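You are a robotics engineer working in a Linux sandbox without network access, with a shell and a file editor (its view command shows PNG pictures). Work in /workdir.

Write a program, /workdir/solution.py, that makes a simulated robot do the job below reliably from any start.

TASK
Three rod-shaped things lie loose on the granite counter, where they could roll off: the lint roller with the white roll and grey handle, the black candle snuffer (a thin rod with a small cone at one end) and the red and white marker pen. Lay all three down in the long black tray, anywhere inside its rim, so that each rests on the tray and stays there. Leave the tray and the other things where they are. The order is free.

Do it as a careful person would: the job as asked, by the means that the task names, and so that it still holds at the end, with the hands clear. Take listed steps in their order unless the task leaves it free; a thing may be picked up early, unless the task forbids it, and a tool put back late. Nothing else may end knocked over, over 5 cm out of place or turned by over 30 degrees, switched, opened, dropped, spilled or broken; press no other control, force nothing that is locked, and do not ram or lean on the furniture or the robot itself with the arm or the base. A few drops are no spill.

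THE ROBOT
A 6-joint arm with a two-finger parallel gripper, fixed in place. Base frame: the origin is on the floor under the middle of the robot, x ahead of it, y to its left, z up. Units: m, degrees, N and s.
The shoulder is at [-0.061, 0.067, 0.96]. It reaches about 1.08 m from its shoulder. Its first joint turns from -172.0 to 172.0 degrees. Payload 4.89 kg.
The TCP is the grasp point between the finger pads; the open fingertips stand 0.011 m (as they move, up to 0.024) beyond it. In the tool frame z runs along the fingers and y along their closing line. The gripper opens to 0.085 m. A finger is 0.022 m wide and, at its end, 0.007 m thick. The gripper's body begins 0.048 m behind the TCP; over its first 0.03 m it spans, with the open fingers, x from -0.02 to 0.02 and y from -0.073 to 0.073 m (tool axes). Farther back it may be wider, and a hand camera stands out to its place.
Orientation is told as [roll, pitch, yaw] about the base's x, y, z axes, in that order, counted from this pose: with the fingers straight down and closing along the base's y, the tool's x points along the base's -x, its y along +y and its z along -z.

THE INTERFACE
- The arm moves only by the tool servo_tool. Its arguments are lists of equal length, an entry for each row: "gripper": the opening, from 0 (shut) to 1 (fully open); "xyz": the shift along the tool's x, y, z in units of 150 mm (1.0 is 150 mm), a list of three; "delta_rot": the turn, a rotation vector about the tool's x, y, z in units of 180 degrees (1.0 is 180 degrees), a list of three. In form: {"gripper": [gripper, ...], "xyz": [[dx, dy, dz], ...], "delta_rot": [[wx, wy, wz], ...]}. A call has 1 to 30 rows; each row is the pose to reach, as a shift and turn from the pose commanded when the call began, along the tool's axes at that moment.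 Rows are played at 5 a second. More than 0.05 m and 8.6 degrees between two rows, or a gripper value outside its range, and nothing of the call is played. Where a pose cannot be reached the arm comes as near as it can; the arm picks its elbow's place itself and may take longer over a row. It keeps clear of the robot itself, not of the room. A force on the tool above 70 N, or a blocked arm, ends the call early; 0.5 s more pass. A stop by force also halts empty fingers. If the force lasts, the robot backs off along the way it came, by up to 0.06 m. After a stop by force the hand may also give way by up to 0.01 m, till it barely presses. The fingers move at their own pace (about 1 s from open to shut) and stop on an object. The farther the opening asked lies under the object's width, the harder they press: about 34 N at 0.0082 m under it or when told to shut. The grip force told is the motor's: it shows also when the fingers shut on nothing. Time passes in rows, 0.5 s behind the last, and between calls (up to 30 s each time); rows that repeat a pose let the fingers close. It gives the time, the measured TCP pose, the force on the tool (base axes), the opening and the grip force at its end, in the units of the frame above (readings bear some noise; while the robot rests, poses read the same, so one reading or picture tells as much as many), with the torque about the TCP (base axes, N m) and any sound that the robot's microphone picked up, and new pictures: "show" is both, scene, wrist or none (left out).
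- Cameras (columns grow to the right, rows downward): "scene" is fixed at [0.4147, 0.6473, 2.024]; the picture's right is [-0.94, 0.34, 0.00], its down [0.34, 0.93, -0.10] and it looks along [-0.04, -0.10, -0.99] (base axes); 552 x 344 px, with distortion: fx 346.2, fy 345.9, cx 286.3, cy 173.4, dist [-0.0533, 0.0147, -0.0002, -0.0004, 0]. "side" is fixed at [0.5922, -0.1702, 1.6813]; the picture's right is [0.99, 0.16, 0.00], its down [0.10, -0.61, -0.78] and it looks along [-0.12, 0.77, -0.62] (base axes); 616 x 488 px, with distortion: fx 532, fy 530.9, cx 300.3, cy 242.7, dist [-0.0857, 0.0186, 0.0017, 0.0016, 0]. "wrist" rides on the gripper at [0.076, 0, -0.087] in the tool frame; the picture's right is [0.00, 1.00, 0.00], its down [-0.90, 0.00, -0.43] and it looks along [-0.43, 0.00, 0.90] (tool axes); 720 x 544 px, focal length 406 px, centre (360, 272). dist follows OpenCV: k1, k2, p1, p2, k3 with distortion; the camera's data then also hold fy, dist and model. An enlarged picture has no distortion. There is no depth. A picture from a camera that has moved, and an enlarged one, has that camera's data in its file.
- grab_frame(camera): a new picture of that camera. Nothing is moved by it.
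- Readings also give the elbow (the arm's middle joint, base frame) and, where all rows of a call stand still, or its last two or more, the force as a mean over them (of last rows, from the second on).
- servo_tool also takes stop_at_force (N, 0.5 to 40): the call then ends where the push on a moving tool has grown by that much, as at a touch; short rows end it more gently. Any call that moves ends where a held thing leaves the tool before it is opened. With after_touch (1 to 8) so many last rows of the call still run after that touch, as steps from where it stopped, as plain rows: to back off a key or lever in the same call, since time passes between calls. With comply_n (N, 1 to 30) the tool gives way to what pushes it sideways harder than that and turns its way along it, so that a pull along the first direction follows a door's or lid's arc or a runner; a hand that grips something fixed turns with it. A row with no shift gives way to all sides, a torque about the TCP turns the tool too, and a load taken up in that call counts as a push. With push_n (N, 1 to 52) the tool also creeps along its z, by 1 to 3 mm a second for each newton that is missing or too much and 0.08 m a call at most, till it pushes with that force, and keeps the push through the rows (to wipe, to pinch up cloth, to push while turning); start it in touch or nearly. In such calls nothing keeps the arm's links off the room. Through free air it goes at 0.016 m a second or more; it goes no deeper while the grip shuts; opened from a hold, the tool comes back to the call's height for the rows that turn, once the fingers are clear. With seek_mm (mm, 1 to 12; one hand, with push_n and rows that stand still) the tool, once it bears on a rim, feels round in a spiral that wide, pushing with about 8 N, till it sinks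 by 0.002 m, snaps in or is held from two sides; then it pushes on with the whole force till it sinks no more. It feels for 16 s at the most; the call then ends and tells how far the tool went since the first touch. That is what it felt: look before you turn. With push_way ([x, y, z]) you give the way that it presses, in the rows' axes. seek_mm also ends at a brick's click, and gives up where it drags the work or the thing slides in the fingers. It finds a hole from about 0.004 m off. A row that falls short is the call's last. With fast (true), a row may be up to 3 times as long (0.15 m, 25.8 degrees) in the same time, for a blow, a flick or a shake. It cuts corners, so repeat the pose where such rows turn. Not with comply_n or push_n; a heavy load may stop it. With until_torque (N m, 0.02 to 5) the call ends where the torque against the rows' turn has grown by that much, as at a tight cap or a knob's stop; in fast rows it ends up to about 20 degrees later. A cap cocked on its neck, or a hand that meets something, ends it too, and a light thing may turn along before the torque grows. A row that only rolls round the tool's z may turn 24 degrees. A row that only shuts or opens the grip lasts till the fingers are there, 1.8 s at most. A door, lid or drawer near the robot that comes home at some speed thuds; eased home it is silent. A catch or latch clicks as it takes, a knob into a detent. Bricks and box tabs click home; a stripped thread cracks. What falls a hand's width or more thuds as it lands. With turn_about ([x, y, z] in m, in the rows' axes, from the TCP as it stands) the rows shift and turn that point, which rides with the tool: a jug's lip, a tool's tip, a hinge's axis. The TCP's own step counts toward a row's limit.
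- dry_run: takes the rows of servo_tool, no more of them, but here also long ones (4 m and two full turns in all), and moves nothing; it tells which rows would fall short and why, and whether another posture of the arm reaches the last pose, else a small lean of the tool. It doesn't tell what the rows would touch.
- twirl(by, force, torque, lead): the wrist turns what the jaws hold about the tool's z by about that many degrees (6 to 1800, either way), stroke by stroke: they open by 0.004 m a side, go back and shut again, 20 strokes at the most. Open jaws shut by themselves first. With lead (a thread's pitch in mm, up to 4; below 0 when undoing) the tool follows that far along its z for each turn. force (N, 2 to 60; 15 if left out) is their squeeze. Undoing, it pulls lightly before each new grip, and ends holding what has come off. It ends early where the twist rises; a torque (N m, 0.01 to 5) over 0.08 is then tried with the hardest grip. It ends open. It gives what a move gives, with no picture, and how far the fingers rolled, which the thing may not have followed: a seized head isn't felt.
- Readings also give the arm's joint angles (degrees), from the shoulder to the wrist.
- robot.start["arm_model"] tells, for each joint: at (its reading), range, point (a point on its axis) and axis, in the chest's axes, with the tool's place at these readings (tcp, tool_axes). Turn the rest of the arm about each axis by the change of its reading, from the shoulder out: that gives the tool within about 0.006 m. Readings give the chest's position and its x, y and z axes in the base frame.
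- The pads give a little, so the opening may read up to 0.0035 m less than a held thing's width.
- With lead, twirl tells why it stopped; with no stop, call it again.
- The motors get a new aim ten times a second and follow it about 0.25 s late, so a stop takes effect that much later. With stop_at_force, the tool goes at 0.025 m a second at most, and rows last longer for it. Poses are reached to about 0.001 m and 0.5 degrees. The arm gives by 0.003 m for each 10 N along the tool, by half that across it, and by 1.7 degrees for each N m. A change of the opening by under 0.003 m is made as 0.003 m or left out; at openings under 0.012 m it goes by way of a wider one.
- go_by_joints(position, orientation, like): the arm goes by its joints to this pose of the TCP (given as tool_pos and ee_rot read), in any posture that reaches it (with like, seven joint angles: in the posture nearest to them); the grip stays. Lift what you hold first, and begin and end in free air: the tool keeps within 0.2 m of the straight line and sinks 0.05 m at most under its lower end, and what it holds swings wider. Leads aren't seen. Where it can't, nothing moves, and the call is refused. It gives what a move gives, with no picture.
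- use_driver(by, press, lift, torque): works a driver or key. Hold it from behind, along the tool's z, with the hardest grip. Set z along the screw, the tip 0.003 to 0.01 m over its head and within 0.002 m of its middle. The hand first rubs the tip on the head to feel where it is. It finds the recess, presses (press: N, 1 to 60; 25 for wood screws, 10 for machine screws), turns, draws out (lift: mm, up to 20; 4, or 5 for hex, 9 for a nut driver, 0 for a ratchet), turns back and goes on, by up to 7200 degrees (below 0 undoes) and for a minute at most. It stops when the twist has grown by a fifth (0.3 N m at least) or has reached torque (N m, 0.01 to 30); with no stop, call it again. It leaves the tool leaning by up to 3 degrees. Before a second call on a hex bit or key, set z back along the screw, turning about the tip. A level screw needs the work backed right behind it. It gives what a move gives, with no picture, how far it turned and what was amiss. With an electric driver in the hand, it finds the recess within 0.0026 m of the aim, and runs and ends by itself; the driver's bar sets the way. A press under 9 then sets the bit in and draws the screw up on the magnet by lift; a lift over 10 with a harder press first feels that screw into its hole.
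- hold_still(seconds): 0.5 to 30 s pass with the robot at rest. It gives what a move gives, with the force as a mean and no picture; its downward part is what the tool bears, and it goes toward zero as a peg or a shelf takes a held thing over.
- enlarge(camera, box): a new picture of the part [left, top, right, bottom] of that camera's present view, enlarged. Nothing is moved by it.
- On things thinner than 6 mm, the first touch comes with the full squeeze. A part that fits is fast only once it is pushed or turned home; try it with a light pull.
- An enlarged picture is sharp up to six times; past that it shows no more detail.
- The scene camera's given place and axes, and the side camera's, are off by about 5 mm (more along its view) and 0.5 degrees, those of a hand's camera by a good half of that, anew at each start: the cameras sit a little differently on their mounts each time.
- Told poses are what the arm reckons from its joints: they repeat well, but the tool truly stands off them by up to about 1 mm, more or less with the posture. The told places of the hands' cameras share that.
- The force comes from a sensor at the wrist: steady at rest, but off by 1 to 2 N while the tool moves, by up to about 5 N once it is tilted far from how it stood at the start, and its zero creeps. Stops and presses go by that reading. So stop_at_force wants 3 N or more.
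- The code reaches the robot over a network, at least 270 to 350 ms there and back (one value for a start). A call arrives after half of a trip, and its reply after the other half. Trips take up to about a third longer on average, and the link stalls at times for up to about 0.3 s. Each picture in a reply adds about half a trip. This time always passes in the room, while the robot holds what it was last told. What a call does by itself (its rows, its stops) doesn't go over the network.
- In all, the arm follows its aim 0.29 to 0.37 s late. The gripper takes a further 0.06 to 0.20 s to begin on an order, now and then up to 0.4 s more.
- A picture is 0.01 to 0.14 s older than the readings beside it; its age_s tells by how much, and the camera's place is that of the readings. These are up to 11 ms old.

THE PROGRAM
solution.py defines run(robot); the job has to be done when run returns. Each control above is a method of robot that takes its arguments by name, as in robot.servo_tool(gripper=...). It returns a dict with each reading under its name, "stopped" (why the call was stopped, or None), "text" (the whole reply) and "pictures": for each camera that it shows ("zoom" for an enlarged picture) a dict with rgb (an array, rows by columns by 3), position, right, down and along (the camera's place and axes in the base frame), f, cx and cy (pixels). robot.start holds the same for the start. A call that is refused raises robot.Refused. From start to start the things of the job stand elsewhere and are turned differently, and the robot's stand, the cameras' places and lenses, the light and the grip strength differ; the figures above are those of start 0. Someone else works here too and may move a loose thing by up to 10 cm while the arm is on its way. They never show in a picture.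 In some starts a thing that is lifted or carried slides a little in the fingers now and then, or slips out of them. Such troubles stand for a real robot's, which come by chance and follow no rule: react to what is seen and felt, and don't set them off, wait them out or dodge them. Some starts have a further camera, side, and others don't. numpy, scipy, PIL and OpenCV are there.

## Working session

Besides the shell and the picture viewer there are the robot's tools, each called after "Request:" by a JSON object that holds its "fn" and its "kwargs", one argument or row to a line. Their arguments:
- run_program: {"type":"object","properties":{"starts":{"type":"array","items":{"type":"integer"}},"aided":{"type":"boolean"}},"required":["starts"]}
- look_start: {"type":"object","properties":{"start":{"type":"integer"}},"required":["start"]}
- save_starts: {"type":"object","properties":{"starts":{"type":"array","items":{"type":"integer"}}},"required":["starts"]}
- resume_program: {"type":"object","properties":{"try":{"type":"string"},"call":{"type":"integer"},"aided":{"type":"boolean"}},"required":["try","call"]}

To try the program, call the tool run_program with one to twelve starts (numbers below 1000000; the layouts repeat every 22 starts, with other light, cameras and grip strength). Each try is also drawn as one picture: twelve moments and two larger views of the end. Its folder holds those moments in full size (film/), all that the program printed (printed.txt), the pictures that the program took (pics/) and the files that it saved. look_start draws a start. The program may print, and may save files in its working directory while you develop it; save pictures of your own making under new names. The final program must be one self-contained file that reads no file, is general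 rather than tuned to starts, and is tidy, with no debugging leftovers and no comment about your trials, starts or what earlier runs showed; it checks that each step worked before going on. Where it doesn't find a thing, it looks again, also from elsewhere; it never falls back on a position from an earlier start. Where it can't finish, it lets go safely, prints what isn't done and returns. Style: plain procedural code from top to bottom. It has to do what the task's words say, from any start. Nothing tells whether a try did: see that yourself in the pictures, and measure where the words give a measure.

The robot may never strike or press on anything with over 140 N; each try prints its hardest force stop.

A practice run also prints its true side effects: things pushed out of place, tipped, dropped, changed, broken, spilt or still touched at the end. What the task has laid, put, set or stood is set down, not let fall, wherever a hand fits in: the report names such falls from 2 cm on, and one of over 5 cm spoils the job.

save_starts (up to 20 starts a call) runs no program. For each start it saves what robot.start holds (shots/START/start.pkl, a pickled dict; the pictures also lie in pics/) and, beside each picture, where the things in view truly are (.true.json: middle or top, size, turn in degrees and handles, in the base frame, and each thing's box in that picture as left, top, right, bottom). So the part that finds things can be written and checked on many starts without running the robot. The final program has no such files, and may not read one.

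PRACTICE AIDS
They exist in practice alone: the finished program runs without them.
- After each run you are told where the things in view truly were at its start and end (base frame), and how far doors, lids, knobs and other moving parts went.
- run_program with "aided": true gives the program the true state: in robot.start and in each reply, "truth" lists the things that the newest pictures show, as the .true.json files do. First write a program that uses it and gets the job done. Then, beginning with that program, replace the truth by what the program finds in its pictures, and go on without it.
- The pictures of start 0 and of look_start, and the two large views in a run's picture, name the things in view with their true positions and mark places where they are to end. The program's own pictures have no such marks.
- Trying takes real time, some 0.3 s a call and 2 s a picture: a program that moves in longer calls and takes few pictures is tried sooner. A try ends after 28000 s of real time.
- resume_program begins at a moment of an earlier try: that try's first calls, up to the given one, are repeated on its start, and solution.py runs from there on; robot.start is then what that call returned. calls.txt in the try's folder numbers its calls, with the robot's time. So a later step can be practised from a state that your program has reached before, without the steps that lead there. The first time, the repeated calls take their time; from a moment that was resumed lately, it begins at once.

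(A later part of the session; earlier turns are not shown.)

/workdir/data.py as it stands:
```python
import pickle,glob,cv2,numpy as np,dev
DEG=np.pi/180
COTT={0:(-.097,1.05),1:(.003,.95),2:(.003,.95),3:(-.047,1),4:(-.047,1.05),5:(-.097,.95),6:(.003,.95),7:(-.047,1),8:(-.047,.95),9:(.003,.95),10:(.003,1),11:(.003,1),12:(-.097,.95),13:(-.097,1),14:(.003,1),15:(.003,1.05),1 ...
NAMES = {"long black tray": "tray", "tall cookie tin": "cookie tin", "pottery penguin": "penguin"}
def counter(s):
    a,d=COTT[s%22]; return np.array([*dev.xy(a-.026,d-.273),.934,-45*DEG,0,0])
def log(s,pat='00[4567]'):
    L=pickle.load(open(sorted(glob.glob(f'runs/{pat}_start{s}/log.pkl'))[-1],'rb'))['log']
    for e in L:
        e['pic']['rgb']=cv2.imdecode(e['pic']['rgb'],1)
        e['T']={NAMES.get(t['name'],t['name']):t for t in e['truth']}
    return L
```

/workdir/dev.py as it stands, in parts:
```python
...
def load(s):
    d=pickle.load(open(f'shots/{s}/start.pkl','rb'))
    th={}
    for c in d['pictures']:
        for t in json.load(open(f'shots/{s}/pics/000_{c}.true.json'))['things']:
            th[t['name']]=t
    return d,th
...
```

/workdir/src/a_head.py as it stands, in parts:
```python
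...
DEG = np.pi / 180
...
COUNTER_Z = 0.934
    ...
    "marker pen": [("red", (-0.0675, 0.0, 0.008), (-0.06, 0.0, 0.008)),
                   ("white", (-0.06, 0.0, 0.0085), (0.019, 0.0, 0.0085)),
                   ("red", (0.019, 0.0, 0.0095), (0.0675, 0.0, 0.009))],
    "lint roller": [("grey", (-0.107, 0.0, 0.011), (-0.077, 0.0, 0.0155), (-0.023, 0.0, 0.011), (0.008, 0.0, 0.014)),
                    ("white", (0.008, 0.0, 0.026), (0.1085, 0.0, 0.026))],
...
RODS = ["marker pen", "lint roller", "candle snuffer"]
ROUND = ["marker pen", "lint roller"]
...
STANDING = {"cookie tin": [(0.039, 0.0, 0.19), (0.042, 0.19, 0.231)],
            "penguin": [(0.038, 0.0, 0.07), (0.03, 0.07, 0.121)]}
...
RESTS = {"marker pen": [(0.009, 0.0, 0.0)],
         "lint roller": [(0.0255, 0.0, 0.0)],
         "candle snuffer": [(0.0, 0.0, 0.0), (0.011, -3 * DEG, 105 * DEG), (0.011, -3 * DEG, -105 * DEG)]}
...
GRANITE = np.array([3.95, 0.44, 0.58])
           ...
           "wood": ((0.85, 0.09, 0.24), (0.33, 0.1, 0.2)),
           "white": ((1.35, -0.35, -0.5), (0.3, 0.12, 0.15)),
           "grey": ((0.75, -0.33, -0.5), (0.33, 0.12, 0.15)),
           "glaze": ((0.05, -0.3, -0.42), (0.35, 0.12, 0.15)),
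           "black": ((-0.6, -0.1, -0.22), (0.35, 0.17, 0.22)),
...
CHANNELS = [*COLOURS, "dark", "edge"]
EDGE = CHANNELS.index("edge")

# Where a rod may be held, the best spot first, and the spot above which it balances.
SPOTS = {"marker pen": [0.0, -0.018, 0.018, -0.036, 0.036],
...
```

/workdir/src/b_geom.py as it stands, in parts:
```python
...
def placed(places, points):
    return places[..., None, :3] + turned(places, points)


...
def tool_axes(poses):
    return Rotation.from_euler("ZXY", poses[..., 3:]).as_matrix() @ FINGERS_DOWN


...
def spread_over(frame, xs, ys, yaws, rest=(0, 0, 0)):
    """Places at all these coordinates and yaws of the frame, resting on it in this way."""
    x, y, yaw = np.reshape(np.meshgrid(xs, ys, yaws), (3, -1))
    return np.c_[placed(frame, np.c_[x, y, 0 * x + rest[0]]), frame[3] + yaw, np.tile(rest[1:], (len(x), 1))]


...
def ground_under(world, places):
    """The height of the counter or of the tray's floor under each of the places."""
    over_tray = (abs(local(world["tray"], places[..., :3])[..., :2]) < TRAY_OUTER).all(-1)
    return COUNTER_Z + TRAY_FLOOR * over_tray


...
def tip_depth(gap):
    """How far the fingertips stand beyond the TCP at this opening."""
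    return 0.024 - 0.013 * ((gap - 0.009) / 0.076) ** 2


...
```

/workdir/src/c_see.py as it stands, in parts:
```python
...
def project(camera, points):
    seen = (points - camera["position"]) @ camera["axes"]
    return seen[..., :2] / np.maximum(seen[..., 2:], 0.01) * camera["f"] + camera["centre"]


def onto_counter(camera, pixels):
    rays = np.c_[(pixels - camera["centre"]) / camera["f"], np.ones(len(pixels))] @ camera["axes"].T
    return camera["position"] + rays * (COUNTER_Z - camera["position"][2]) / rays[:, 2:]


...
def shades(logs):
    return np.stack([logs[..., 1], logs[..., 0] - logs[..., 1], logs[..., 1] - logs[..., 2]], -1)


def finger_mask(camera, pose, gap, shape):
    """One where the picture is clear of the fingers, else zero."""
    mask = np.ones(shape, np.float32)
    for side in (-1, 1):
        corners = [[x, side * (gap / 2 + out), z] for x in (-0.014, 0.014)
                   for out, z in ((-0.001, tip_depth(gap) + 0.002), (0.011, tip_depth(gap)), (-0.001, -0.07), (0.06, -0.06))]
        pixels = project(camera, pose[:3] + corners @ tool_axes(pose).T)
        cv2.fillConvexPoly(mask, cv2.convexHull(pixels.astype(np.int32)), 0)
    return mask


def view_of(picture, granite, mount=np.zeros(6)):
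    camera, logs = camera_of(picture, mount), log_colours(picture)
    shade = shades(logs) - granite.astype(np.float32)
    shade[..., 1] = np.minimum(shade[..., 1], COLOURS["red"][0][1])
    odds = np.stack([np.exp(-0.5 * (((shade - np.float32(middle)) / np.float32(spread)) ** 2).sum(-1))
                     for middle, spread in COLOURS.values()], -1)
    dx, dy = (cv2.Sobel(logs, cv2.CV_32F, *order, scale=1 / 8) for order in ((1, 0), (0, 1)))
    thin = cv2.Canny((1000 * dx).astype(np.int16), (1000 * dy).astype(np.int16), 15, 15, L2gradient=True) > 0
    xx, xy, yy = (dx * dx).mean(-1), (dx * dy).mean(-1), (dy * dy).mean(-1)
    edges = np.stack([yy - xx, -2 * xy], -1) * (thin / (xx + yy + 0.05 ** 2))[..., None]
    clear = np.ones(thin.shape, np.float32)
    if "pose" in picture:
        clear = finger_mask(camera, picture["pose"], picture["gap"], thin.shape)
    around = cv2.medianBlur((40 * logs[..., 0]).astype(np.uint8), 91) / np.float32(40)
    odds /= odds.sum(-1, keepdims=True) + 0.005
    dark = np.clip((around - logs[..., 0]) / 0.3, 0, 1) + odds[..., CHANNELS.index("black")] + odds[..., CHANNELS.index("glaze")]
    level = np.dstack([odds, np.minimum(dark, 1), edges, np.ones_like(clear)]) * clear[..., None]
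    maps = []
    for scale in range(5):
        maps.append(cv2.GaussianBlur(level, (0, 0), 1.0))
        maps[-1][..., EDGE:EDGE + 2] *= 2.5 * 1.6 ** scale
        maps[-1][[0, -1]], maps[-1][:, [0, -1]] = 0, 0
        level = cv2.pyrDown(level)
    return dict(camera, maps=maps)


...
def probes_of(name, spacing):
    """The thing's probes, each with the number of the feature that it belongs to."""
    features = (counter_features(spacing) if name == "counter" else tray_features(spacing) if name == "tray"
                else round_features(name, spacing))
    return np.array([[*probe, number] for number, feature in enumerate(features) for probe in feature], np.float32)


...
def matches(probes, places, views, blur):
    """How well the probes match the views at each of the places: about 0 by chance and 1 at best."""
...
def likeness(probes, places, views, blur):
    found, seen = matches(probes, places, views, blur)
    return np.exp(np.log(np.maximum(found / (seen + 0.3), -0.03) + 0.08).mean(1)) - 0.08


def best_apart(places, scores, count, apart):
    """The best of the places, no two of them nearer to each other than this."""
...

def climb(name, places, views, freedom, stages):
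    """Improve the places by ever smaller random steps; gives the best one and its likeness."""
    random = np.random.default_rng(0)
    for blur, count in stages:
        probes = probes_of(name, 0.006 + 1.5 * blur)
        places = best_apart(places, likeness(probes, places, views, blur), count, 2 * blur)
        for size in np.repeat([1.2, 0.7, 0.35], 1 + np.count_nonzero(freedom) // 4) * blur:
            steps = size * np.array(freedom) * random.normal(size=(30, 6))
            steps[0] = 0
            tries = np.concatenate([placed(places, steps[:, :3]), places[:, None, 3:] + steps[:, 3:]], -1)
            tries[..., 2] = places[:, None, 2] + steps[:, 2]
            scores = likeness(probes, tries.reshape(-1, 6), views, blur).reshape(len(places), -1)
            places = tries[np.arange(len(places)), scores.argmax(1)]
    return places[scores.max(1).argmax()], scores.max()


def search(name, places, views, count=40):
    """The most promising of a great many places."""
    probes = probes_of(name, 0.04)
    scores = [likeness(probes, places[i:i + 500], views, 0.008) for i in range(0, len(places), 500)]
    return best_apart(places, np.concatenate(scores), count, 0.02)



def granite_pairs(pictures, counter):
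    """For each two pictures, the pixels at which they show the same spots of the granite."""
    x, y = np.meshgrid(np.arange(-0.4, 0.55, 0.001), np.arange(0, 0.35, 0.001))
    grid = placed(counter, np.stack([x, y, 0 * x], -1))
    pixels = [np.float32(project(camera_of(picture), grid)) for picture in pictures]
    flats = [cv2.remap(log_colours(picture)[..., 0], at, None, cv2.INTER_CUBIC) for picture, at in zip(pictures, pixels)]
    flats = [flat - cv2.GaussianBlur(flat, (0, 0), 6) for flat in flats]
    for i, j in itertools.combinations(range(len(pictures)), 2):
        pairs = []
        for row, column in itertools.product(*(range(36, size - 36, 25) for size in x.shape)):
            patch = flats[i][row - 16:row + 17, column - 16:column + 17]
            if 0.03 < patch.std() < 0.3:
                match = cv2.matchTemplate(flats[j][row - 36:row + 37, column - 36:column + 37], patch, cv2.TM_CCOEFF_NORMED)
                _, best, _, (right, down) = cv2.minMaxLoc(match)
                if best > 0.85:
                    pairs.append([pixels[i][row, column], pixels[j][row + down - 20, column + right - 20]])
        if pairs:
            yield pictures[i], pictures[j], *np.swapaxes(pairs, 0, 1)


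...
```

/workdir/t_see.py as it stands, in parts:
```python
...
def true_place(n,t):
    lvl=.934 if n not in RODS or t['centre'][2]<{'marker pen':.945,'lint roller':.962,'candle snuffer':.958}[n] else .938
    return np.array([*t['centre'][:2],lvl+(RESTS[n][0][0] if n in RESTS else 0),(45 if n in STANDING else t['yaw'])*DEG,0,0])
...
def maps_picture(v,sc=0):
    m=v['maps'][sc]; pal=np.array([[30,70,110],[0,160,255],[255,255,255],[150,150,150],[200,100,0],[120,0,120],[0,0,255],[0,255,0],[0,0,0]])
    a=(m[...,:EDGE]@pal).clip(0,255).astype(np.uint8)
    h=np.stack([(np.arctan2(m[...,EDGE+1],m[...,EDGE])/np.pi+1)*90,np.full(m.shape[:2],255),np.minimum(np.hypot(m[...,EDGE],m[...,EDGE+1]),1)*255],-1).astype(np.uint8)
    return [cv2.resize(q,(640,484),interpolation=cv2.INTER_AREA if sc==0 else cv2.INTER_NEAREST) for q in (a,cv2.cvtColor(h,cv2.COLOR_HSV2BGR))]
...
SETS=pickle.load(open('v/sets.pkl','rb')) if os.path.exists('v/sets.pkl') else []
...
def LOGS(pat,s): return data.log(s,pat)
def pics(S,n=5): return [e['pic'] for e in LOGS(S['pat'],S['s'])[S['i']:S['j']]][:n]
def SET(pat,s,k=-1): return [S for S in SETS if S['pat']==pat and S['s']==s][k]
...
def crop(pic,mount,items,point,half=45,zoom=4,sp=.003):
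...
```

```bash
cd /workdir && export OMP_NUM_THREADS=1 OPENBLAS_NUM_THREADS=1 && cat > w18.py <<'EOF'
exec(open('t_see.py').read())
import glob
for d in sorted(glob.glob('runs/00[4567]_start*')):
    L=pickle.load(open(d+'/log.pkl','rb'))['log']; out=d[5:]
    tg=[e['tag'] for e in L]
    for i in range(1,len(L)):
        a,b=L[i-1],L[i]
        if b['gap']<.06 and a['gap']<.06 and abs(a['gap']-b['gap'])<.004 and np.linalg.norm(a['pose'][:3]-b['pose'][:3])>.02:
            n='candle snuffer' if b['gap']<.01 else 'marker pen' if b['gap']<.03 else 'lint roller'
            r=[]
            for e in (a,b):
                t=[t for t in e['truth'] if t['name']==n]
                if t and len(e['pose'])==6: r.append(np.r_[(np.array(t[0]['centre'])-e['pose'][:3])@tool_axes(e['pose'])*1000,t[0]['tilt']])
            if len(r)==2: out+=f' | {n[:4]} {(r[1]-r[0]).round().astype(int)}'
    print(out)
EOF
python w18.py
```

```text
004_start0 | mark [0 0 0 0] | mark [-1  0  1  0] | lint [-1  0  0 19] | lint [0 0 0 0] | cand [0 0 0 0] | cand [0 0 0 0]
004_start1 | mark [1 0 0 1] | mark [0 0 0 0] | lint [ 0  1  0 14] | lint [0 0 0 0] | cand [ 0  0 -1  0] | cand [0 0 1 0]
005_start2 | mark [ 0  0  0 -1] | mark [-1  0  0  0] | lint [ 0 -1  0  2] | lint [0 1 1 1] | cand [ 0 -1  0  0] | cand [-1  0  0  0]
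005_start3 | mark [0 0 0 1] | mark [-1  0  0  0] | lint [ 1  0  0 14] | lint [0 0 0 0] | cand [ 6  0 -8  1] | cand [-1  0 -1 -1]
005_start4 | mark [ 0  0  0 -2] | mark [-1  0  1  0] | lint [ 0  0  0 14] | lint [0 1 0 0] | cand [-1  0  0  0] | cand [0 0 0 0]
005_start5 | mark [0 0 0 6] | mark [ 1 -1  0 -1] | lint [ 0  0  0 14] | lint [1 0 0 0] | cand [0 0 0 1] | cand [ 0  0  0 -1]
005_start6 | mark [-1  0  1  0] | mark [ 0  0 -1  0] | lint [-1 -1  0  1] | lint [0 0 0 0] | cand [0 0 0 0] | cand [0 0 0 0]
005_start7 | mark [ 0  0  1 -1] | mark [ 0 -1  0 -1] | lint [0 0 0 1] | lint [-1  0  0  0] | cand [-1  0 -2  2] | cand [ 1  1  0 -2]
005_start8 | mark [  0   0  -1 -14] | mark [ 0 -1  0  0] | lint [-1  0  0 14] | lint [ 1 -1  0 -1] | cand [0 0 0 0] | cand [ 0 -1  0 -1]
005_start9 | lint [ 1  0  0 28] | lint [0 1 0 0] | cand [ 0  0 -1  0] | cand [1 0 0 4]
006_start10 | mark [0 0 0 0] | mark [ 0  0 -1  0] | lint [0 0 0 8] | lint [ 0  0  0 -1] | cand [0 0 0 0] | cand [0 1 0 0]
006_start11 | mark [ 1  1 -1 -1] | mark [-1  0  1  0] | lint [0 0 0 0] | cand [ 1 -1  0  0]
006_start12 | mark [0 0 0 0] | mark [0 1 1 1] | lint [0 0 0 6] | lint [-1  0  0  1] | cand [1 0 0 0] | cand [0 0 0 0]
006_start13 | mark [0 0 0 0] | mark [ 0  0  0 -1] | lint [ 0  0  1 14] | lint [ 0  0 -1  0] | cand [0 0 0 0] | cand [1 0 0 0]
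006_start14 | mark [0 1 0 4] | mark [0 0 0 0] | lint [ 0  0  1 16] | lint [0 0 1 0] | cand [ 4  0 -1  4] | cand [ 0  0  1 -4]
006_start15 | mark [0 0 0 0] | mark [ 0 -1  0  0] | lint [ 0  0  0 21] | lint [ 0  0  0 -1] | cand [0 0 0 0] | cand [0 0 0 0]
006_start16 | mark [1 1 0 1] | mark [0 0 0 0] | mark [-455 -118   66    0] | mark [  1   0 -31   0] | cand [2 0 5 3] | cand [ 0  0  1 -4]
006_start17 | mark [ 0 -1  0  1] | mark [ 0  1  0 -1] | lint [ 0  0  0 14] | lint [ 0 -1  0  0] | cand [ 0 -1  0  0] | cand [ 0  0 -1  0]
006_start18 | mark [0 0 1 0] | mark [ 0 -1  0  0] | lint [ 0 -1  3  2] | lint [ 0  0  0 -1] | cand [-2  0 -2  6] | cand [ 0  0  0 -1]
006_start19 | mark [1 0 0 0] | mark [0 1 0 0] | lint [ 0 -1  2 16] | lint [0 0 0 0] | cand [ 0  0  0 -1] | cand [-1  1  0  1]
006_start20 | mark [ 0  0  0 -1] | mark [1 0 0 0] | lint [0 0 0 7] | lint [0 0 1 0] | cand [ 0  0 -1  1] | cand [ 0 -1  1 -1]
006_start21 | mark [ 1  0 -1  0] | mark [0 0 0 0] | lint [1 0 3 2] | lint [ 0  0 -1  0] | cand [-2  0 -6  3] | cand [ 0  0 -1 -1]
007_start22 | mark [ 0 -1  1 -2] | lint [ 0  0  1 19] | cand [ -4   0 -12   3]
007_start23 | mark [ 0  0 -1 -1] | lint [ 0  0  1 14] | cand [0 0 0 0]
007_start24 | mark [-1  1  0  0] | lint [1 0 0 8] | cand [-1  0 -3  1]
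007_start25 | mark [0 0 0 1] | lint [  0   0   0 -28] | cand [ 0  0 -1  0]
007_start26 | mark [ 0  0  0 -1] | lint [-1  0  1 21] | cand [-1  1 -5  4]
007_start27 | mark [-1  0  1 -1] | lint [1 0 1 0] | cand [0 1 0 0]
007_start28 | mark [ 0  1  1 -3] | lint [0 0 3 1] | cand [0 0 0 0]
007_start29 | mark [ 0  0  0 -1] | lint [ 0 -1  1  3] | cand [-2  0 -4  2]
007_start30 | mark [0 0 0 0] | lint [0 1 0 7] | cand [-1  0 -1 -1]
007_start31 | mark [ -1   1   0 -14] | lint [0 0 0 0] | cand [-3  1  1  2]
007_start32 | mark [0 0 0 0] | lint [0 0 1 6] | cand [-1  1  1  3]
007_start33 | mark [ 0 -1  1  6] | lint [-1  0  0 28] | cand [-1  1 -1  2]
```

```bash
cd /workdir && export OMP_NUM_THREADS=1 OPENBLAS_NUM_THREADS=1 && python - <<'EOF'
c=open('src/c_see.py').read()
c=c.replace("np.maximum(found / (seen + 0.3), -0.03) + 0.08","np.maximum((found + 0.3 * UNSEEN) / (seen + 0.3), -0.03) + 0.08")
open('src/c_see.py','w').write(c)
a=open('src/a_head.py').read()
a=a.replace('EDGE = CHANNELS.index("edge")\n','EDGE = CHANNELS.index("edge")\nUNSEEN = 0.2\n')
open('src/a_head.py','w').write(a)
EOF
cat > w19.py <<'EOF'
exec(open('t_see.py').read())
import sys
ST=[(.008,20),(.004,8),(.002,3),(.001,1)]
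rng=np.random.default_rng(0); R=[]
def FR(n): return [1,1,0,0 if n in STANDING else 6 if n=='tray' else 12,0,0]
def dist(n,p,G):
    E=[[-.08,0,0],[.08,0,0]] if n not in STANDING else [[0,0,0]]
    d=np.linalg.norm(placed(G,E)-placed(p,E),axis=-1).max(-1)
    return d if n!='tray' else min(d,np.linalg.norm(placed(G,E[::-1])-placed(p,E),axis=-1).max(-1))
def check(n,b,V):
    here,sh=climb(n,b[None],V,FR(n),[(.001,1)])
    xs=np.arange(-.112,.113,.014); G=spread_over(b*[1,1,1,1,0,0],xs,xs,[0] if n in STANDING else np.arange(-40,41,10)*DEG)
    riv,sr=climb(n,search(n,G,V,20),V,FR(n),ST)
    return sh,sr,dist(n,b,riv)*1000
for s in map(int,sys.argv[1:]):
    L=LOGS('007',s); mount=SET('007',s)['mount']; T={}
    for k,e in enumerate(L):
        T.update(e['T'])
        if not e['tag'].startswith('unch'): continue
        V=[view_of(e['pic'],GRANITE,mount)]; nm=e['tag'][10:]
        kind='laid' if not nm else 'hover' if e['gap']>.08 else 'down' if L[k-1]['gap']>.08 else 'shut' if L[k-2]['gap']>.08 else 'above'
        if not nm: nm=L[k-1]['tag'][10:]
        for n in ['tray',*STANDING,*RODS]:
            if kind=='above' and n==nm: continue
            b=e['world'][n].copy(); tp=true_place(n,T[n]); off=dist(n,b,tp)*1000
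            b+=rng.normal(size=6)*[.001,.001,0,.005,0,0]
            t=time.time(); r=check(n,b,V); t=time.time()-t
            mv=[]
            if n==nm or n=='tray':
                for d in (.008,.02,.05,.095):
                    a=rng.uniform(0,7); mv.append(check(n,tp+[d*np.cos(a),d*np.sin(a),0,0,0,0],V))
            R.append(dict(s=s,k=k,kind=kind,n=n,own=n==nm,off=off,r=r,mv=mv,t=t))
pickle.dump(R,open(f'v/r{sys.argv[1]}.pkl','wb'))
EOF
time (python w19.py 22 23 24 25 26 27 &  python w19.py 28 29 30 31 32 33; wait)
cat > w20.py <<'EOF'
import pickle,numpy as np
np.set_printoptions(precision=2,suppress=True,linewidth=220)
R=pickle.load(open('v/r22.pkl','rb'))+pickle.load(open('v/r28.pkl','rb'))
print('t',np.mean([r['t'] for r in R]))
for kind in ('hover','down','shut','above','laid'):
    for n in ('marker pen','lint roller','candle snuffer','tray'):
        Q=[r for r in R if r['kind']==kind and r['n']==n and (r['own'] or n=='tray' and kind in('above','laid')) and r['off']<20]
        if not Q: continue
        a=np.array([r['r'] for r in Q]); m=np.array([r['mv'] for r in Q])
        print(kind,n[:4],len(Q),'here',np.percentile(a[:,0],[0,10,50]),'gain max',np.sort(a[:,1]-a[:,0])[-3:],'| moved here max',m[:,:,0].max(0),'gain min',(m[:,:,1]-m[:,:,0]).min(0),'med',np.median(m[:,:,1]-m[:,:,0],0))
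for r in R:
    if r['r'][1]-r['r'][0]>.06 and r['r'][1]>.33: print(r['s'],r['k'],r['kind'],r['n'],r['own'],f"off {r['off']:.0f}",np.array(r['r']))
EOF
python w20.py
```

```text
t 0.042352793962275447
hover mark 16 here [0.49 0.51 0.56] gain max [0.   0.01 0.01] | moved here max [0.39 0.21 0.22 0.12] gain min [0.13 0.07 0.16 0.08] med [0.28 0.45 0.46 0.49]
hover lint 14 here [0.31 0.35 0.43] gain max [0.   0.   0.01] | moved here max [0.33 0.21 0.14 0.14] gain min [-0.01  0.15  0.15  0.13] med [0.16 0.31 0.32 0.34]
hover cand 13 here [0.52 0.53 0.57] gain max [0.   0.02 0.04] | moved here max [0.47 0.32 0.2  0.23] gain min [0.07 0.22 0.38 0.35] med [0.21 0.34 0.42 0.41]
down mark 15 here [0.44 0.45 0.55] gain max [0.01 0.01 0.01] | moved here max [0.39 0.25 0.17 0.24] gain min [-0.11 -0.01  0.13  0.12] med [0.19 0.39 0.41 0.32]
down lint 14 here [0.19 0.2  0.3 ] gain max [0.03 0.04 0.05] | moved here max [0.28 0.25 0.16 0.2 ] gain min [-0.02  0.03  0.06  0.04] med [0.06 0.16 0.19 0.1 ]
down cand 13 here [0.39 0.41 0.49] gain max [-0. -0.  0.] | moved here max [0.44 0.39 0.2  0.23] gain min [0.02 0.1  0.17 0.15] med [0.16 0.22 0.32 0.29]
shut mark 15 here [0.43 0.44 0.51] gain max [0.01 0.01 0.02] | moved here max [0.36 0.27 0.2  0.2 ] gain min [0.06 0.12 0.12 0.02] med [0.22 0.36 0.37 0.38]
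shut lint 14 here [0.17 0.18 0.28] gain max [0.06 0.07 0.07] | moved here max [0.24 0.26 0.18 0.2 ] gain min [ 0.   -0.01  0.07  0.04] med [0.09 0.11 0.13 0.12]
shut cand 13 here [0.33 0.34 0.42] gain max [0.01 0.04 0.04] | moved here max [0.4  0.39 0.29 0.25] gain min [0.03 0.03 0.06 0.14] med [0.08 0.19 0.24 0.23]
above tray 36 here [0.22 0.24 0.32] gain max [0.12 0.14 0.15] | moved here max [0.38 0.34 0.33 0.26] gain min [-0.    0.01  0.07  0.05] med [0.07 0.13 0.15 0.14]
laid mark 12 here [0.54 0.54 0.57] gain max [0.01 0.01 0.01] | moved here max [0.45 0.24 0.2  0.16] gain min [0.11 0.35 0.33 0.39] med [0.22 0.45 0.49 0.46]
laid lint 12 here [0.3  0.37 0.44] gain max [0.01 0.04 0.14] | moved here max [0.4  0.29 0.17 0.15] gain min [0.02 0.14 0.26 0.24] med [0.17 0.28 0.33 0.35]
laid cand 12 here [0.49 0.5  0.52] gain max [0.   0.01 0.03] | moved here max [0.46 0.39 0.32 0.32] gain min [0.06 0.06 0.16 0.2 ] med [0.09 0.22 0.3  0.35]
laid tray 36 here [0.33 0.35 0.44] gain max [0.03 0.05 0.06] | moved here max [0.46 0.41 0.42 0.26] gain min [-0.02 -0.    0.02  0.12] med [0.08 0.18 0.27 0.27]
22 5 hover candle snuffer False off 0 [ 0.34  0.4  95.84]
22 9 laid penguin False off 0 [ 0.2   0.34 78.15]
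23 8 above tray False off 0 [ 0.23  0.35 19.64]
24 19 laid lint roller False off 3 [0.29 0.38 4.08]
25 45 laid lint roller True off 3 [0.3  0.44 5.22]
25 49 above penguin False off 0 [ 0.18  0.34 86.27]
27 8 above tray False off 0 [ 0.22  0.37 24.2 ]
29 18 above marker pen False off 2 [0.45 0.51 2.41]
30 8 above tray False off 0 [ 0.28  0.37 31.39]
32 8 above tray False off 0 [ 0.26  0.4  38.31]
32 19 laid tray False off 0 [ 0.35  0.41 20.79]
33 8 above tray False off 0 [  0.24   0.33 114.25]
real	1m23.930s
user	2m42.058s
sys	0m1.148s
```

```bash
cd /workdir && export OMP_NUM_THREADS=1 OPENBLAS_NUM_THREADS=1 && cat > q11.py <<'EOF'
exec(open('t_see.py').read())
R=pickle.load(open('v/r22.pkl','rb'))+pickle.load(open('v/r28.pkl','rb'))
Q=sorted([r for r in R if r['n']=='lint roller' and r['own'] and r['kind']=='shut'],key=lambda r:r['r'][0])[:2]+[r for r in R if (r['s'],r['k'],r['n']) in ((32,8,'tray'),(25,45,'lint roller'))]
rows=[]
for r in Q:
    e=LOGS('007',r['s'])[r['k']]; m=SET('007',r['s'])['mount']; v=view_of(e['pic'],GRANITE,m); n=r['n']; p=e['world'][n]
    f,s=matches(probes_of(n,.0075),p[None],[v],.001); print(r['s'],r['k'],n,(f/(s+1e-3)).round(2),s.round(2))
    im=crop(e['pic'],m,[(n,p)],onto_counter(v,np.array([[360,272.]]))[0],(360,272),640/720)
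    rows.append(np.hstack([cv2.resize(im,(640,484)),*maps_picture(v)]))
cv2.imwrite('v/a.png',np.vstack(rows))
EOF
python q11.py
```

```text
33 20 lint roller [[0.   0.11 0.22 0.14 0.35]] [[0.5  0.33 0.53 0.97 0.73]]
33 12 lint roller [[0.   0.1  0.18 0.11 0.27]] [[0.5  0.33 0.52 0.95 0.71]]
25 45 lint roller [[0.06 0.52 0.01 0.7  0.18]] [[1. 1. 1. 1. 1.]]
32 8 tray [[ 0.12  0.93  0.   -0.18  0.56  0.31]] [[0.37 0.29 0.   0.36 0.29 0.25]]
```

View /workdir/v/a.png

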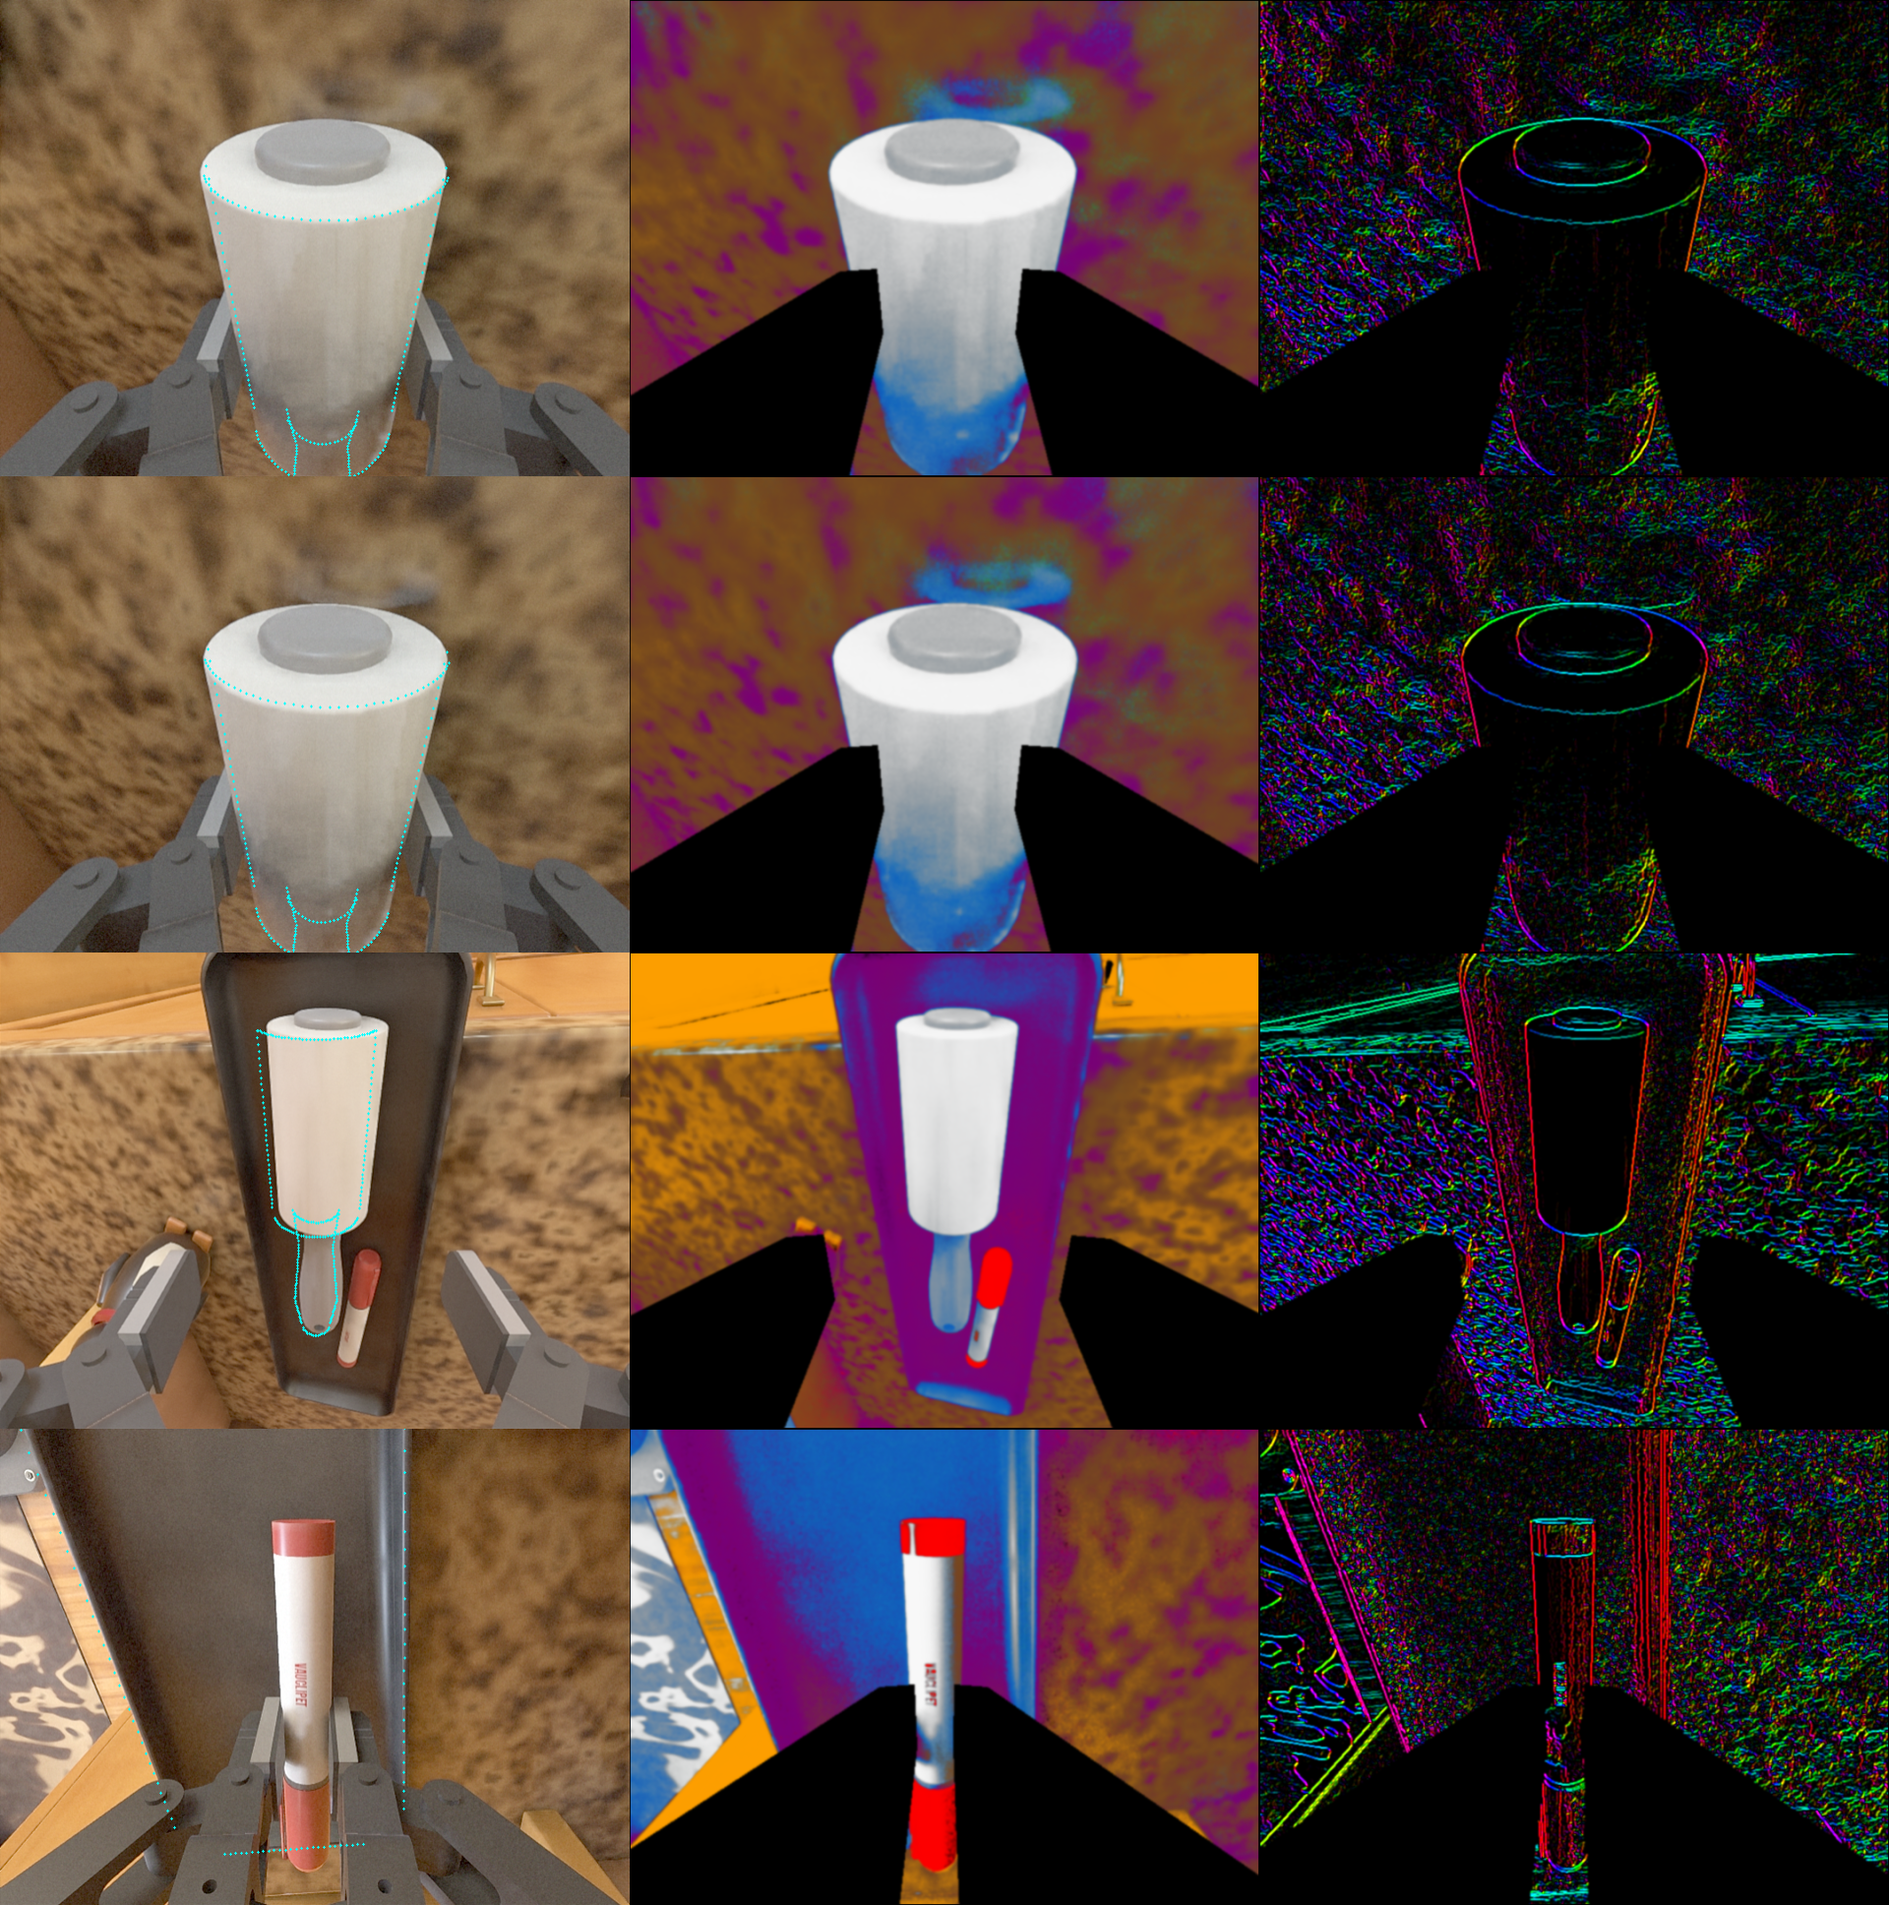

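```bash
cd /workdir && export OMP_NUM_THREADS=1 OPENBLAS_NUM_THREADS=1 && python - <<'EOF'
a=open('src/a_head.py').read()
a=a.replace('''           "white": ((1.35, -0.35, -0.5), (0.3, 0.12, 0.15)),
           "grey": ((0.75, -0.33, -0.5), (0.33, 0.12, 0.15)),
''','''           "pale": ((1.1, -0.33, -0.47), (0.45, 0.13, 0.16)),
''').replace('("white",','("pale",').replace('("grey",','("pale",')
a=a.replace('UNSEEN = 0.2\n','''UNSEEN = 0.2
# The likeness from which a thing counts as found.
FOUND = {"counter": 0.25, "tray": 0.4, "cookie tin": 0.22, "penguin": 0.25,
         "marker pen": 0.36, "lint roller": 0.36, "candle snuffer": 0.42}
# The steps of a fit: (how blurred the pictures are, how many places are kept).
STAGES = [(0.008, 40), (0.004, 12), (0.002, 4), (0.001, 2)]
''')
open('src/a_head.py','w').write(a)
c=open('src/c_see.py').read()
i=c.index('def finger_mask'); j=c.index('def view_of')
c=c[:i]+'''def hand_mask(camera, pose, gap, load, shape):
    """One where the picture is clear of the fingers and of what they hold, else zero."""
    mask, axes = np.ones(shape, np.float32), tool_axes(pose)
    finger = [(-0.001, tip_depth(gap) + 0.002), (0.011, tip_depth(gap)), (-0.001, -0.07), (0.06, -0.06)]
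    bodies = [[[x, side * (gap / 2 + out), z] for x in (-0.014, 0.014) for out, z in finger] for side in (-1, 1)]
    bodies += [ball[:3] + (ball[3] + 0.01) * np.vstack([np.eye(3), -np.eye(3)]) for ball in load]
    for corners in bodies:
        cv2.fillConvexPoly(mask, cv2.convexHull(project(camera, pose[:3] + corners @ axes.T).astype(np.int32)), 0)
    return mask


'''+c[j:]
c=c.replace('def view_of(picture, granite, mount=np.zeros(6)):','def view_of(picture, mount=np.zeros(6), load=()):')
c=c.replace('shade = shades(logs) - granite.astype(np.float32)','shade = shades(logs) - np.float32(GRANITE)')
c=c.replace('finger_mask(camera, picture["pose"], picture["gap"], thin.shape)','hand_mask(camera, picture["pose"], picture["gap"], load, thin.shape)')
i=c.index('def climb('); j=c.index('def granite_pairs')
c=c[:i]+'''def climb(name, places, views, stages=STAGES, level=True):
    """Improve the places by ever smaller random steps; gives the best one and its likeness."""
    random = np.random.default_rng(0)
    turn = 0 if name in STANDING else 12 if name in RODS else 4
    freedom = np.array([1, 1, 0, turn, 0, 0] if level else [1, 1, 0.7, turn, 8, 0 if name in ROUND else 35])
    for blur, count in stages:
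        probes = probes_of(name, 0.006 + 1.5 * blur)
        places = best_apart(places, likeness(probes, places, views, blur), count, 2 * blur)
        for size in np.repeat([1.2, 0.7, 0.35], 1 if level else 3) * blur:
            steps = size * freedom * random.normal(size=(30, 6))
            steps[0] = 0
            tries = places[:, None] + steps
            scores = likeness(probes, tries.reshape(-1, 6), views, blur).reshape(len(places), -1)
            places = tries[np.arange(len(places)), scores.argmax(1)]
    return places[scores.max(1).argmax()], scores.max()


def search(name, places, views, count=40):
    """The most promising of a great many places."""
    probes = probes_of(name, 0.04)
    scores = [likeness(probes, places[i:i + 500], views, 0.008) for i in range(0, len(places), 500)]
    return best_apart(places, np.concatenate(scores), count, 0.02)


def likely_places(world, name, views, rest):
    """The most promising places for the thing, resting in this way anywhere on the counter or in the tray."""
    yaws = [0] if name in STANDING else np.arange(0, 180 if name == "tray" else 360, 10) * DEG
    places = spread_over(world["counter"], np.arange(-0.42, 0.56, 0.014), np.arange(0, 0.43, 0.014), yaws, rest)
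    if name in RODS:
        places[:, 2] += ground_under(world, places) - COUNTER_Z
    return search(name, places, views)


def locate(world, name, views):
    """The thing's place and its likeness there. A rod may also lie toppled, or leaning on something."""
    upright, *toppled = RESTS.get(name, [(0, 0, 0)])
    places = likely_places(world, name, views, upright)
    place, score = climb(name, places, views)
    if name not in RODS:
        return place, score
    places = [place[None]] if score > 0.5 else [place[None], places] + [
        likely_places(world, name, views, np.add(rest, (0.01, 0, 0))) for rest in toppled]
    askew, askew_score = max((climb(name, some, views, level=False) for some in places), key=lambda fit: fit[1])
    return (askew, askew_score) if askew_score > score + 0.05 else (place, score)


'''+c[j:]
open('src/c_see.py','w').write(c)
EOF
sed -i 's/,GRANITE,/,/' t_see.py w1[3-9].py q1[01].py
cat > w21.py <<'EOF'
exec(open('t_see.py').read())
import sys
sub=SETS[int(sys.argv[1])::int(sys.argv[2])]
def dist(n,p,G):
    E=[[-.08,0,0],[.08,0,.03*(n=='candle snuffer')]] if n not in STANDING else [[0,0,0]]
    d=np.linalg.norm(placed(G,E)-placed(p,E),axis=-1).max(-1)
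    return d if n!='tray' else min(d,np.linalg.norm(placed(G,E[::-1])-placed(p,E),axis=-1).max(-1))
for S in sub:
  V=[view_of(p,S['mount']) for p in pics(S)]; W=S['P']; out=f"{S['pat']} {S['s']:2d} {S['i']:2d}"; t=time.time()
  for n in sys.argv[3:] or ['tray',*STANDING,*RODS]:
    g,sg=locate(W,n,V)
    out+=f' | {n[:4]} {sg:.2f} {dist(n,W[n],g)*1000:2.0f}'+(f' {np.r_[(g[2]-.934)*1000,g[4:]/DEG].round().astype(int)}' if g[4] else '')
  print(out,f'{time.time()-t:.1f}',flush=True)
EOF
(python w21.py 0 2 > v/o1 &  python w21.py 1 2 > v/o2; wait); cat v/o1 v/o2 | sort
```

```text
007 22  0 | tray 0.65  2 | cook 0.47  0 | peng 0.43  3 | mark 0.70  3 | lint 0.73  1 | cand 0.66  1 3.6
007 22 20 | tray 0.60  2 | cook 0.53  1 | peng 0.42  2 | mark 0.67  3 | lint 0.64  1 | cand 0.61  2 3.7
007 23  0 | tray 0.63  1 | cook 0.47  0 | peng 0.41  2 | mark 0.73  2 | lint 0.71  2 | cand 0.67  2 3.7
007 23 20 | tray 0.66  1 | cook 0.48  1 | peng 0.40  2 | mark 0.72  3 | lint 0.72  1 | cand 0.64  1 3.7
007 24  0 | tray 0.63  2 | cook 0.51  1 | peng 0.39  3 | mark 0.67  1 | lint 0.71  2 | cand 0.65  2 3.7
007 24 20 | tray 0.61  2 | cook 0.52  1 | peng 0.40  3 | mark 0.67  3 | lint 0.58  5 | cand 0.63  3 3.6
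007 25  0 | tray 0.64  1 | cook 0.50  1 | peng 0.38  2 | mark 0.66  2 | lint 0.54  1 | cand 0.62  1 3.8
007 25  7 | tray 0.63  0 | cook 0.52  1 | peng 0.38  1 | mark 0.65  1 | lint 0.53  1 | cand 0.63  1 3.8
007 25 15 | tray 0.63  2 | cook 0.55  1 | peng 0.38  1 | mark 0.65  1 | lint 0.53  1 | cand 0.62  1 3.5
007 25 23 | tray 0.64  3 | cook 0.54  1 | peng 0.38  1 | mark 0.66  3 | lint 0.52  2 | cand 0.64  1 3.5
007 25 36 | tray 0.63  0 | cook 0.53  1 | peng 0.39  1 | mark 0.65  4 | lint 0.59  1 | cand 0.64  1 3.7
007 25 51 | tray 0.62  1 | cook 0.54  1 | peng 0.39  1 | mark 0.57  3 | lint 0.55  1 | cand 0.56  2 3.7
007 26  0 | tray 0.61  2 | cook 0.54  1 | peng 0.41  3 | mark 0.67  3 | lint 0.72  1 | cand 0.64  1 4.0
007 26 20 | tray 0.56  1 | cook 0.46  2 | peng 0.39  2 | mark 0.68  2 | lint 0.62  1 | cand 0.63  2 4.1
007 27  0 | tray 0.64  2 | cook 0.54  2 | peng 0.42  3 | mark 0.72  2 | lint 0.60  2 | cand 0.68  1 4.0
007 27 20 | tray 0.59  1 | cook 0.55  1 | peng 0.42  3 | mark 0.71  4 | lint 0.67  2 | cand 0.67  2 3.8
007 28  0 | tray 0.59  2 | cook 0.46  1 | peng 0.37  1 | mark 0.62  4 | lint 0.52  2 | cand 0.60  1 3.8
007 28 20 | tray 0.52  2 | cook 0.46  1 | peng 0.38  2 | mark 0.62  5 | lint 0.55  3 | cand 0.61  2 3.8
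007 29  0 | tray 0.64  2 | cook 0.47  0 | peng 0.39  2 | mark 0.72  2 | lint 0.70  2 | cand 0.67  2 3.4
007 29 20 | tray 0.65  2 | cook 0.54  1 | peng 0.39  1 | mark 0.66  2 | lint 0.71  1 | cand 0.56  2 3.5
007 30  0 | tray 0.65  3 | cook 0.53  1 | peng 0.39  2 | mark 0.71  1 | lint 0.67  1 | cand 0.65  2 4.0
007 30 20 | tray 0.65  2 | cook 0.55  1 | peng 0.37  3 | mark 0.67  2 | lint 0.65  2 | cand 0.61  3 4.0
007 31  0 | tray 0.65  2 | cook 0.49  1 | peng 0.42  2 | mark 0.75  4 | lint 0.65  1 | cand 0.67  3 3.9
007 31  8 | tray 0.63  1 | cook 0.44  1 | peng 0.39  2 | mark 0.75  2 | lint 0.67  1 | cand 0.67  4 3.9
007 31 26 | tray 0.59  1 | cook 0.44  1 | peng 0.41  2 | mark 0.74  5 | lint 0.65  2 | cand 0.68  0 3.9
007 31 36 | tray 0.61  2 | cook 0.45  1 | peng 0.39  2 | mark 0.76  5 | lint 0.66  1 | cand 0.60  3 4.0
007 32  0 | tray 0.63  2 | cook 0.49  1 | peng 0.42  3 | mark 0.68  3 | lint 0.68  3 | cand 0.66  2 4.0
007 32 20 | tray 0.66  2 | cook 0.52  2 | peng 0.40  2 | mark 0.72  6 | lint 0.70  2 | cand 0.55  5 3.7
007 33  0 | tray 0.58  3 | cook 0.57  1 | peng 0.38  1 | mark 0.64  1 | lint 0.50  2 | cand 0.74  1 4.0
007 33 13 | tray 0.59  2 | cook 0.56  1 | peng 0.38  1 | mark 0.59  3 | lint 0.53  3 | cand 0.74  1 3.9
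007 33 28 | tray 0.57  2 | cook 0.57  1 | peng 0.39  2 | mark 0.60  2 | lint 0.61  1 | cand 0.52  2 4.0
008  0  0 | tray 0.62  2 | cook 0.54  2 | peng 0.42  2 | mark 0.70  3 | lint 0.71  1 | cand 0.66  2 3.8
008  0 10 | tray 0.65  2 | cook 0.52  1 | peng 0.44  2 | mark 0.70  3 | lint 0.70  2 | cand 0.67  2 3.8
008  0 20 | tray 0.63  2 | cook 0.50  0 | peng 0.43  1 | mark 0.68  2 | lint 0.65  1 | cand 0.68  2 3.8
008  0 30 | tray 0.59  2 | cook 0.51  0 | peng 0.42  2 | mark 0.62  2 | lint 0.62  1 | cand 0.61  5 [31  9 68] 6.1
008  1  0 | tray 0.65  2 | cook 0.51  2 | peng 0.41  3 | mark 0.74  1 | lint 0.70  2 | cand 0.70  2 3.6
008  1  7 | tray 0.65  2 | cook 0.50  1 | peng 0.43  3 | mark 0.74  2 | lint 0.70  2 | cand 0.71  2 3.8
008  1 17 | tray 0.68  2 | cook 0.49  1 | peng 0.39  3 | mark 0.76  2 | lint 0.70  2 | cand 0.69  1 4.1
008  1 27 | tray 0.66  1 | cook 0.51  1 | peng 0.42  3 | mark 0.76  2 | lint 0.70  2 | cand 0.47 225 [  7  -6 -86] 6.2
008  2  0 | tray 0.65  2 | cook 0.54  2 | peng 0.43  2 | mark 0.72  3 | lint 0.74  2 | cand 0.68  2 3.7
008  2 10 | tray 0.65  2 | cook 0.55  1 | peng 0.41  2 | mark 0.73  2 | lint 0.73  2 | cand 0.67  2 3.4
008  2 20 | tray 0.68  2 | cook 0.55  0 | peng 0.42  3 | mark 0.73  3 | lint 0.67  1 | cand 0.68  2 3.7
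008  2 30 | tray 0.65  2 | cook 0.56  2 | peng 0.44  2 | mark 0.69  3 | lint 0.69  1 | cand 0.64 12 3.7
008  3  0 | tray 0.64  2 | cook 0.59  3 | peng 0.40  2 | mark 0.64  2 | lint 0.53  2 | cand 0.61  1 3.5
008  3  6 | tray 0.64  1 | cook 0.55  2 | peng 0.38  2 | mark 0.63  2 | lint 0.54  2 | cand 0.62  1 3.4
008  3 16 | tray 0.62  2 | cook 0.53  2 | peng 0.40  2 | mark 0.65  1 | lint 0.54  3 | cand 0.62  2 3.7
008  3 26 | tray 0.62  2 | cook 0.55  2 | peng 0.38  2 | mark 0.65  1 | lint 0.53  2 | cand 0.59  1 3.4
008  3 36 | tray 0.63  2 | cook 0.58  3 | peng 0.40  2 | mark 0.61  2 | lint 0.54  2 | cand 0.66  6 [ 11  -2 -57] 5.9
008  4  0 | tray 0.57  2 | cook 0.45  0 | peng 0.38  3 | mark 0.66  2 | lint 0.65  2 | cand 0.65  1 3.5
008  4 10 | tray 0.59  2 | cook 0.47  1 | peng 0.39  3 | mark 0.64  3 | lint 0.67  2 | cand 0.64  1 3.5
008  4 20 | tray 0.55  2 | cook 0.46  0 | peng 0.39  2 | mark 0.63  2 | lint 0.67  1 | cand 0.64  1 3.4
008  4 30 | tray 0.50  2 | cook 0.44  1 | peng 0.39  1 | mark 0.63  2 | lint 0.68  1 | cand 0.54  7 [ 13  -5 -11] 5.6
008  5  0 | tray 0.65  2 | cook 0.60  0 | peng 0.43  3 | mark 0.74  2 | lint 0.57  2 | cand 0.70  1 3.5
008  5 10 | tray 0.66  1 | cook 0.55  1 | peng 0.43  4 | mark 0.72  2 | lint 0.58  2 | cand 0.68  1 3.7
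008  5 20 | tray 0.60  2 | cook 0.56  0 | peng 0.46  3 | mark 0.71  2 | lint 0.66  2 | cand 0.69  1 3.3
008  5 30 | tray 0.60  2 | cook 0.57  0 | peng 0.44  3 | mark 0.73  1 | lint 0.66  2 | cand 0.60  3 3.3
008  6  0 | tray 0.62  1 | cook 0.54  1 | peng 0.40  2 | mark 0.69  2 | lint 0.60  2 | cand 0.64  0 3.6
008  6 10 | tray 0.63  1 | cook 0.54  1 | peng 0.42  1 | mark 0.72  3 [22 -8  0] | lint 0.63  2 | cand 0.65  1 3.8
008  6 20 | tray 0.60  1 | cook 0.53  1 | peng 0.43  1 | mark 0.73  3 | lint 0.69  3 | cand 0.65  0 3.5
008  6 30 | tray 0.61  1 | cook 0.55  1 | peng 0.42  1 | mark 0.72  2 | lint 0.68  2 | cand 0.65  2 [15 -1 80] 5.9
008  7  0 | tray 0.64  2 | cook 0.57  1 | peng 0.39  1 | mark 0.74  5 | lint 0.73  1 | cand 0.67  1 3.5
008  7 10 | tray 0.63  2 | cook 0.57  1 | peng 0.42  1 | mark 0.75  4 | lint 0.74  2 | cand 0.68  2 3.6
008  7 20 | tray 0.60  2 | cook 0.54  1 | peng 0.40  1 | mark 0.76  4 | lint 0.65  4 | cand 0.69  2 3.6
008  7 30 | tray 0.60  2 | cook 0.56  1 | peng 0.40  1 | mark 0.73  5 | lint 0.64  3 | cand 0.65  3 [15 -2 82] 6.0
```

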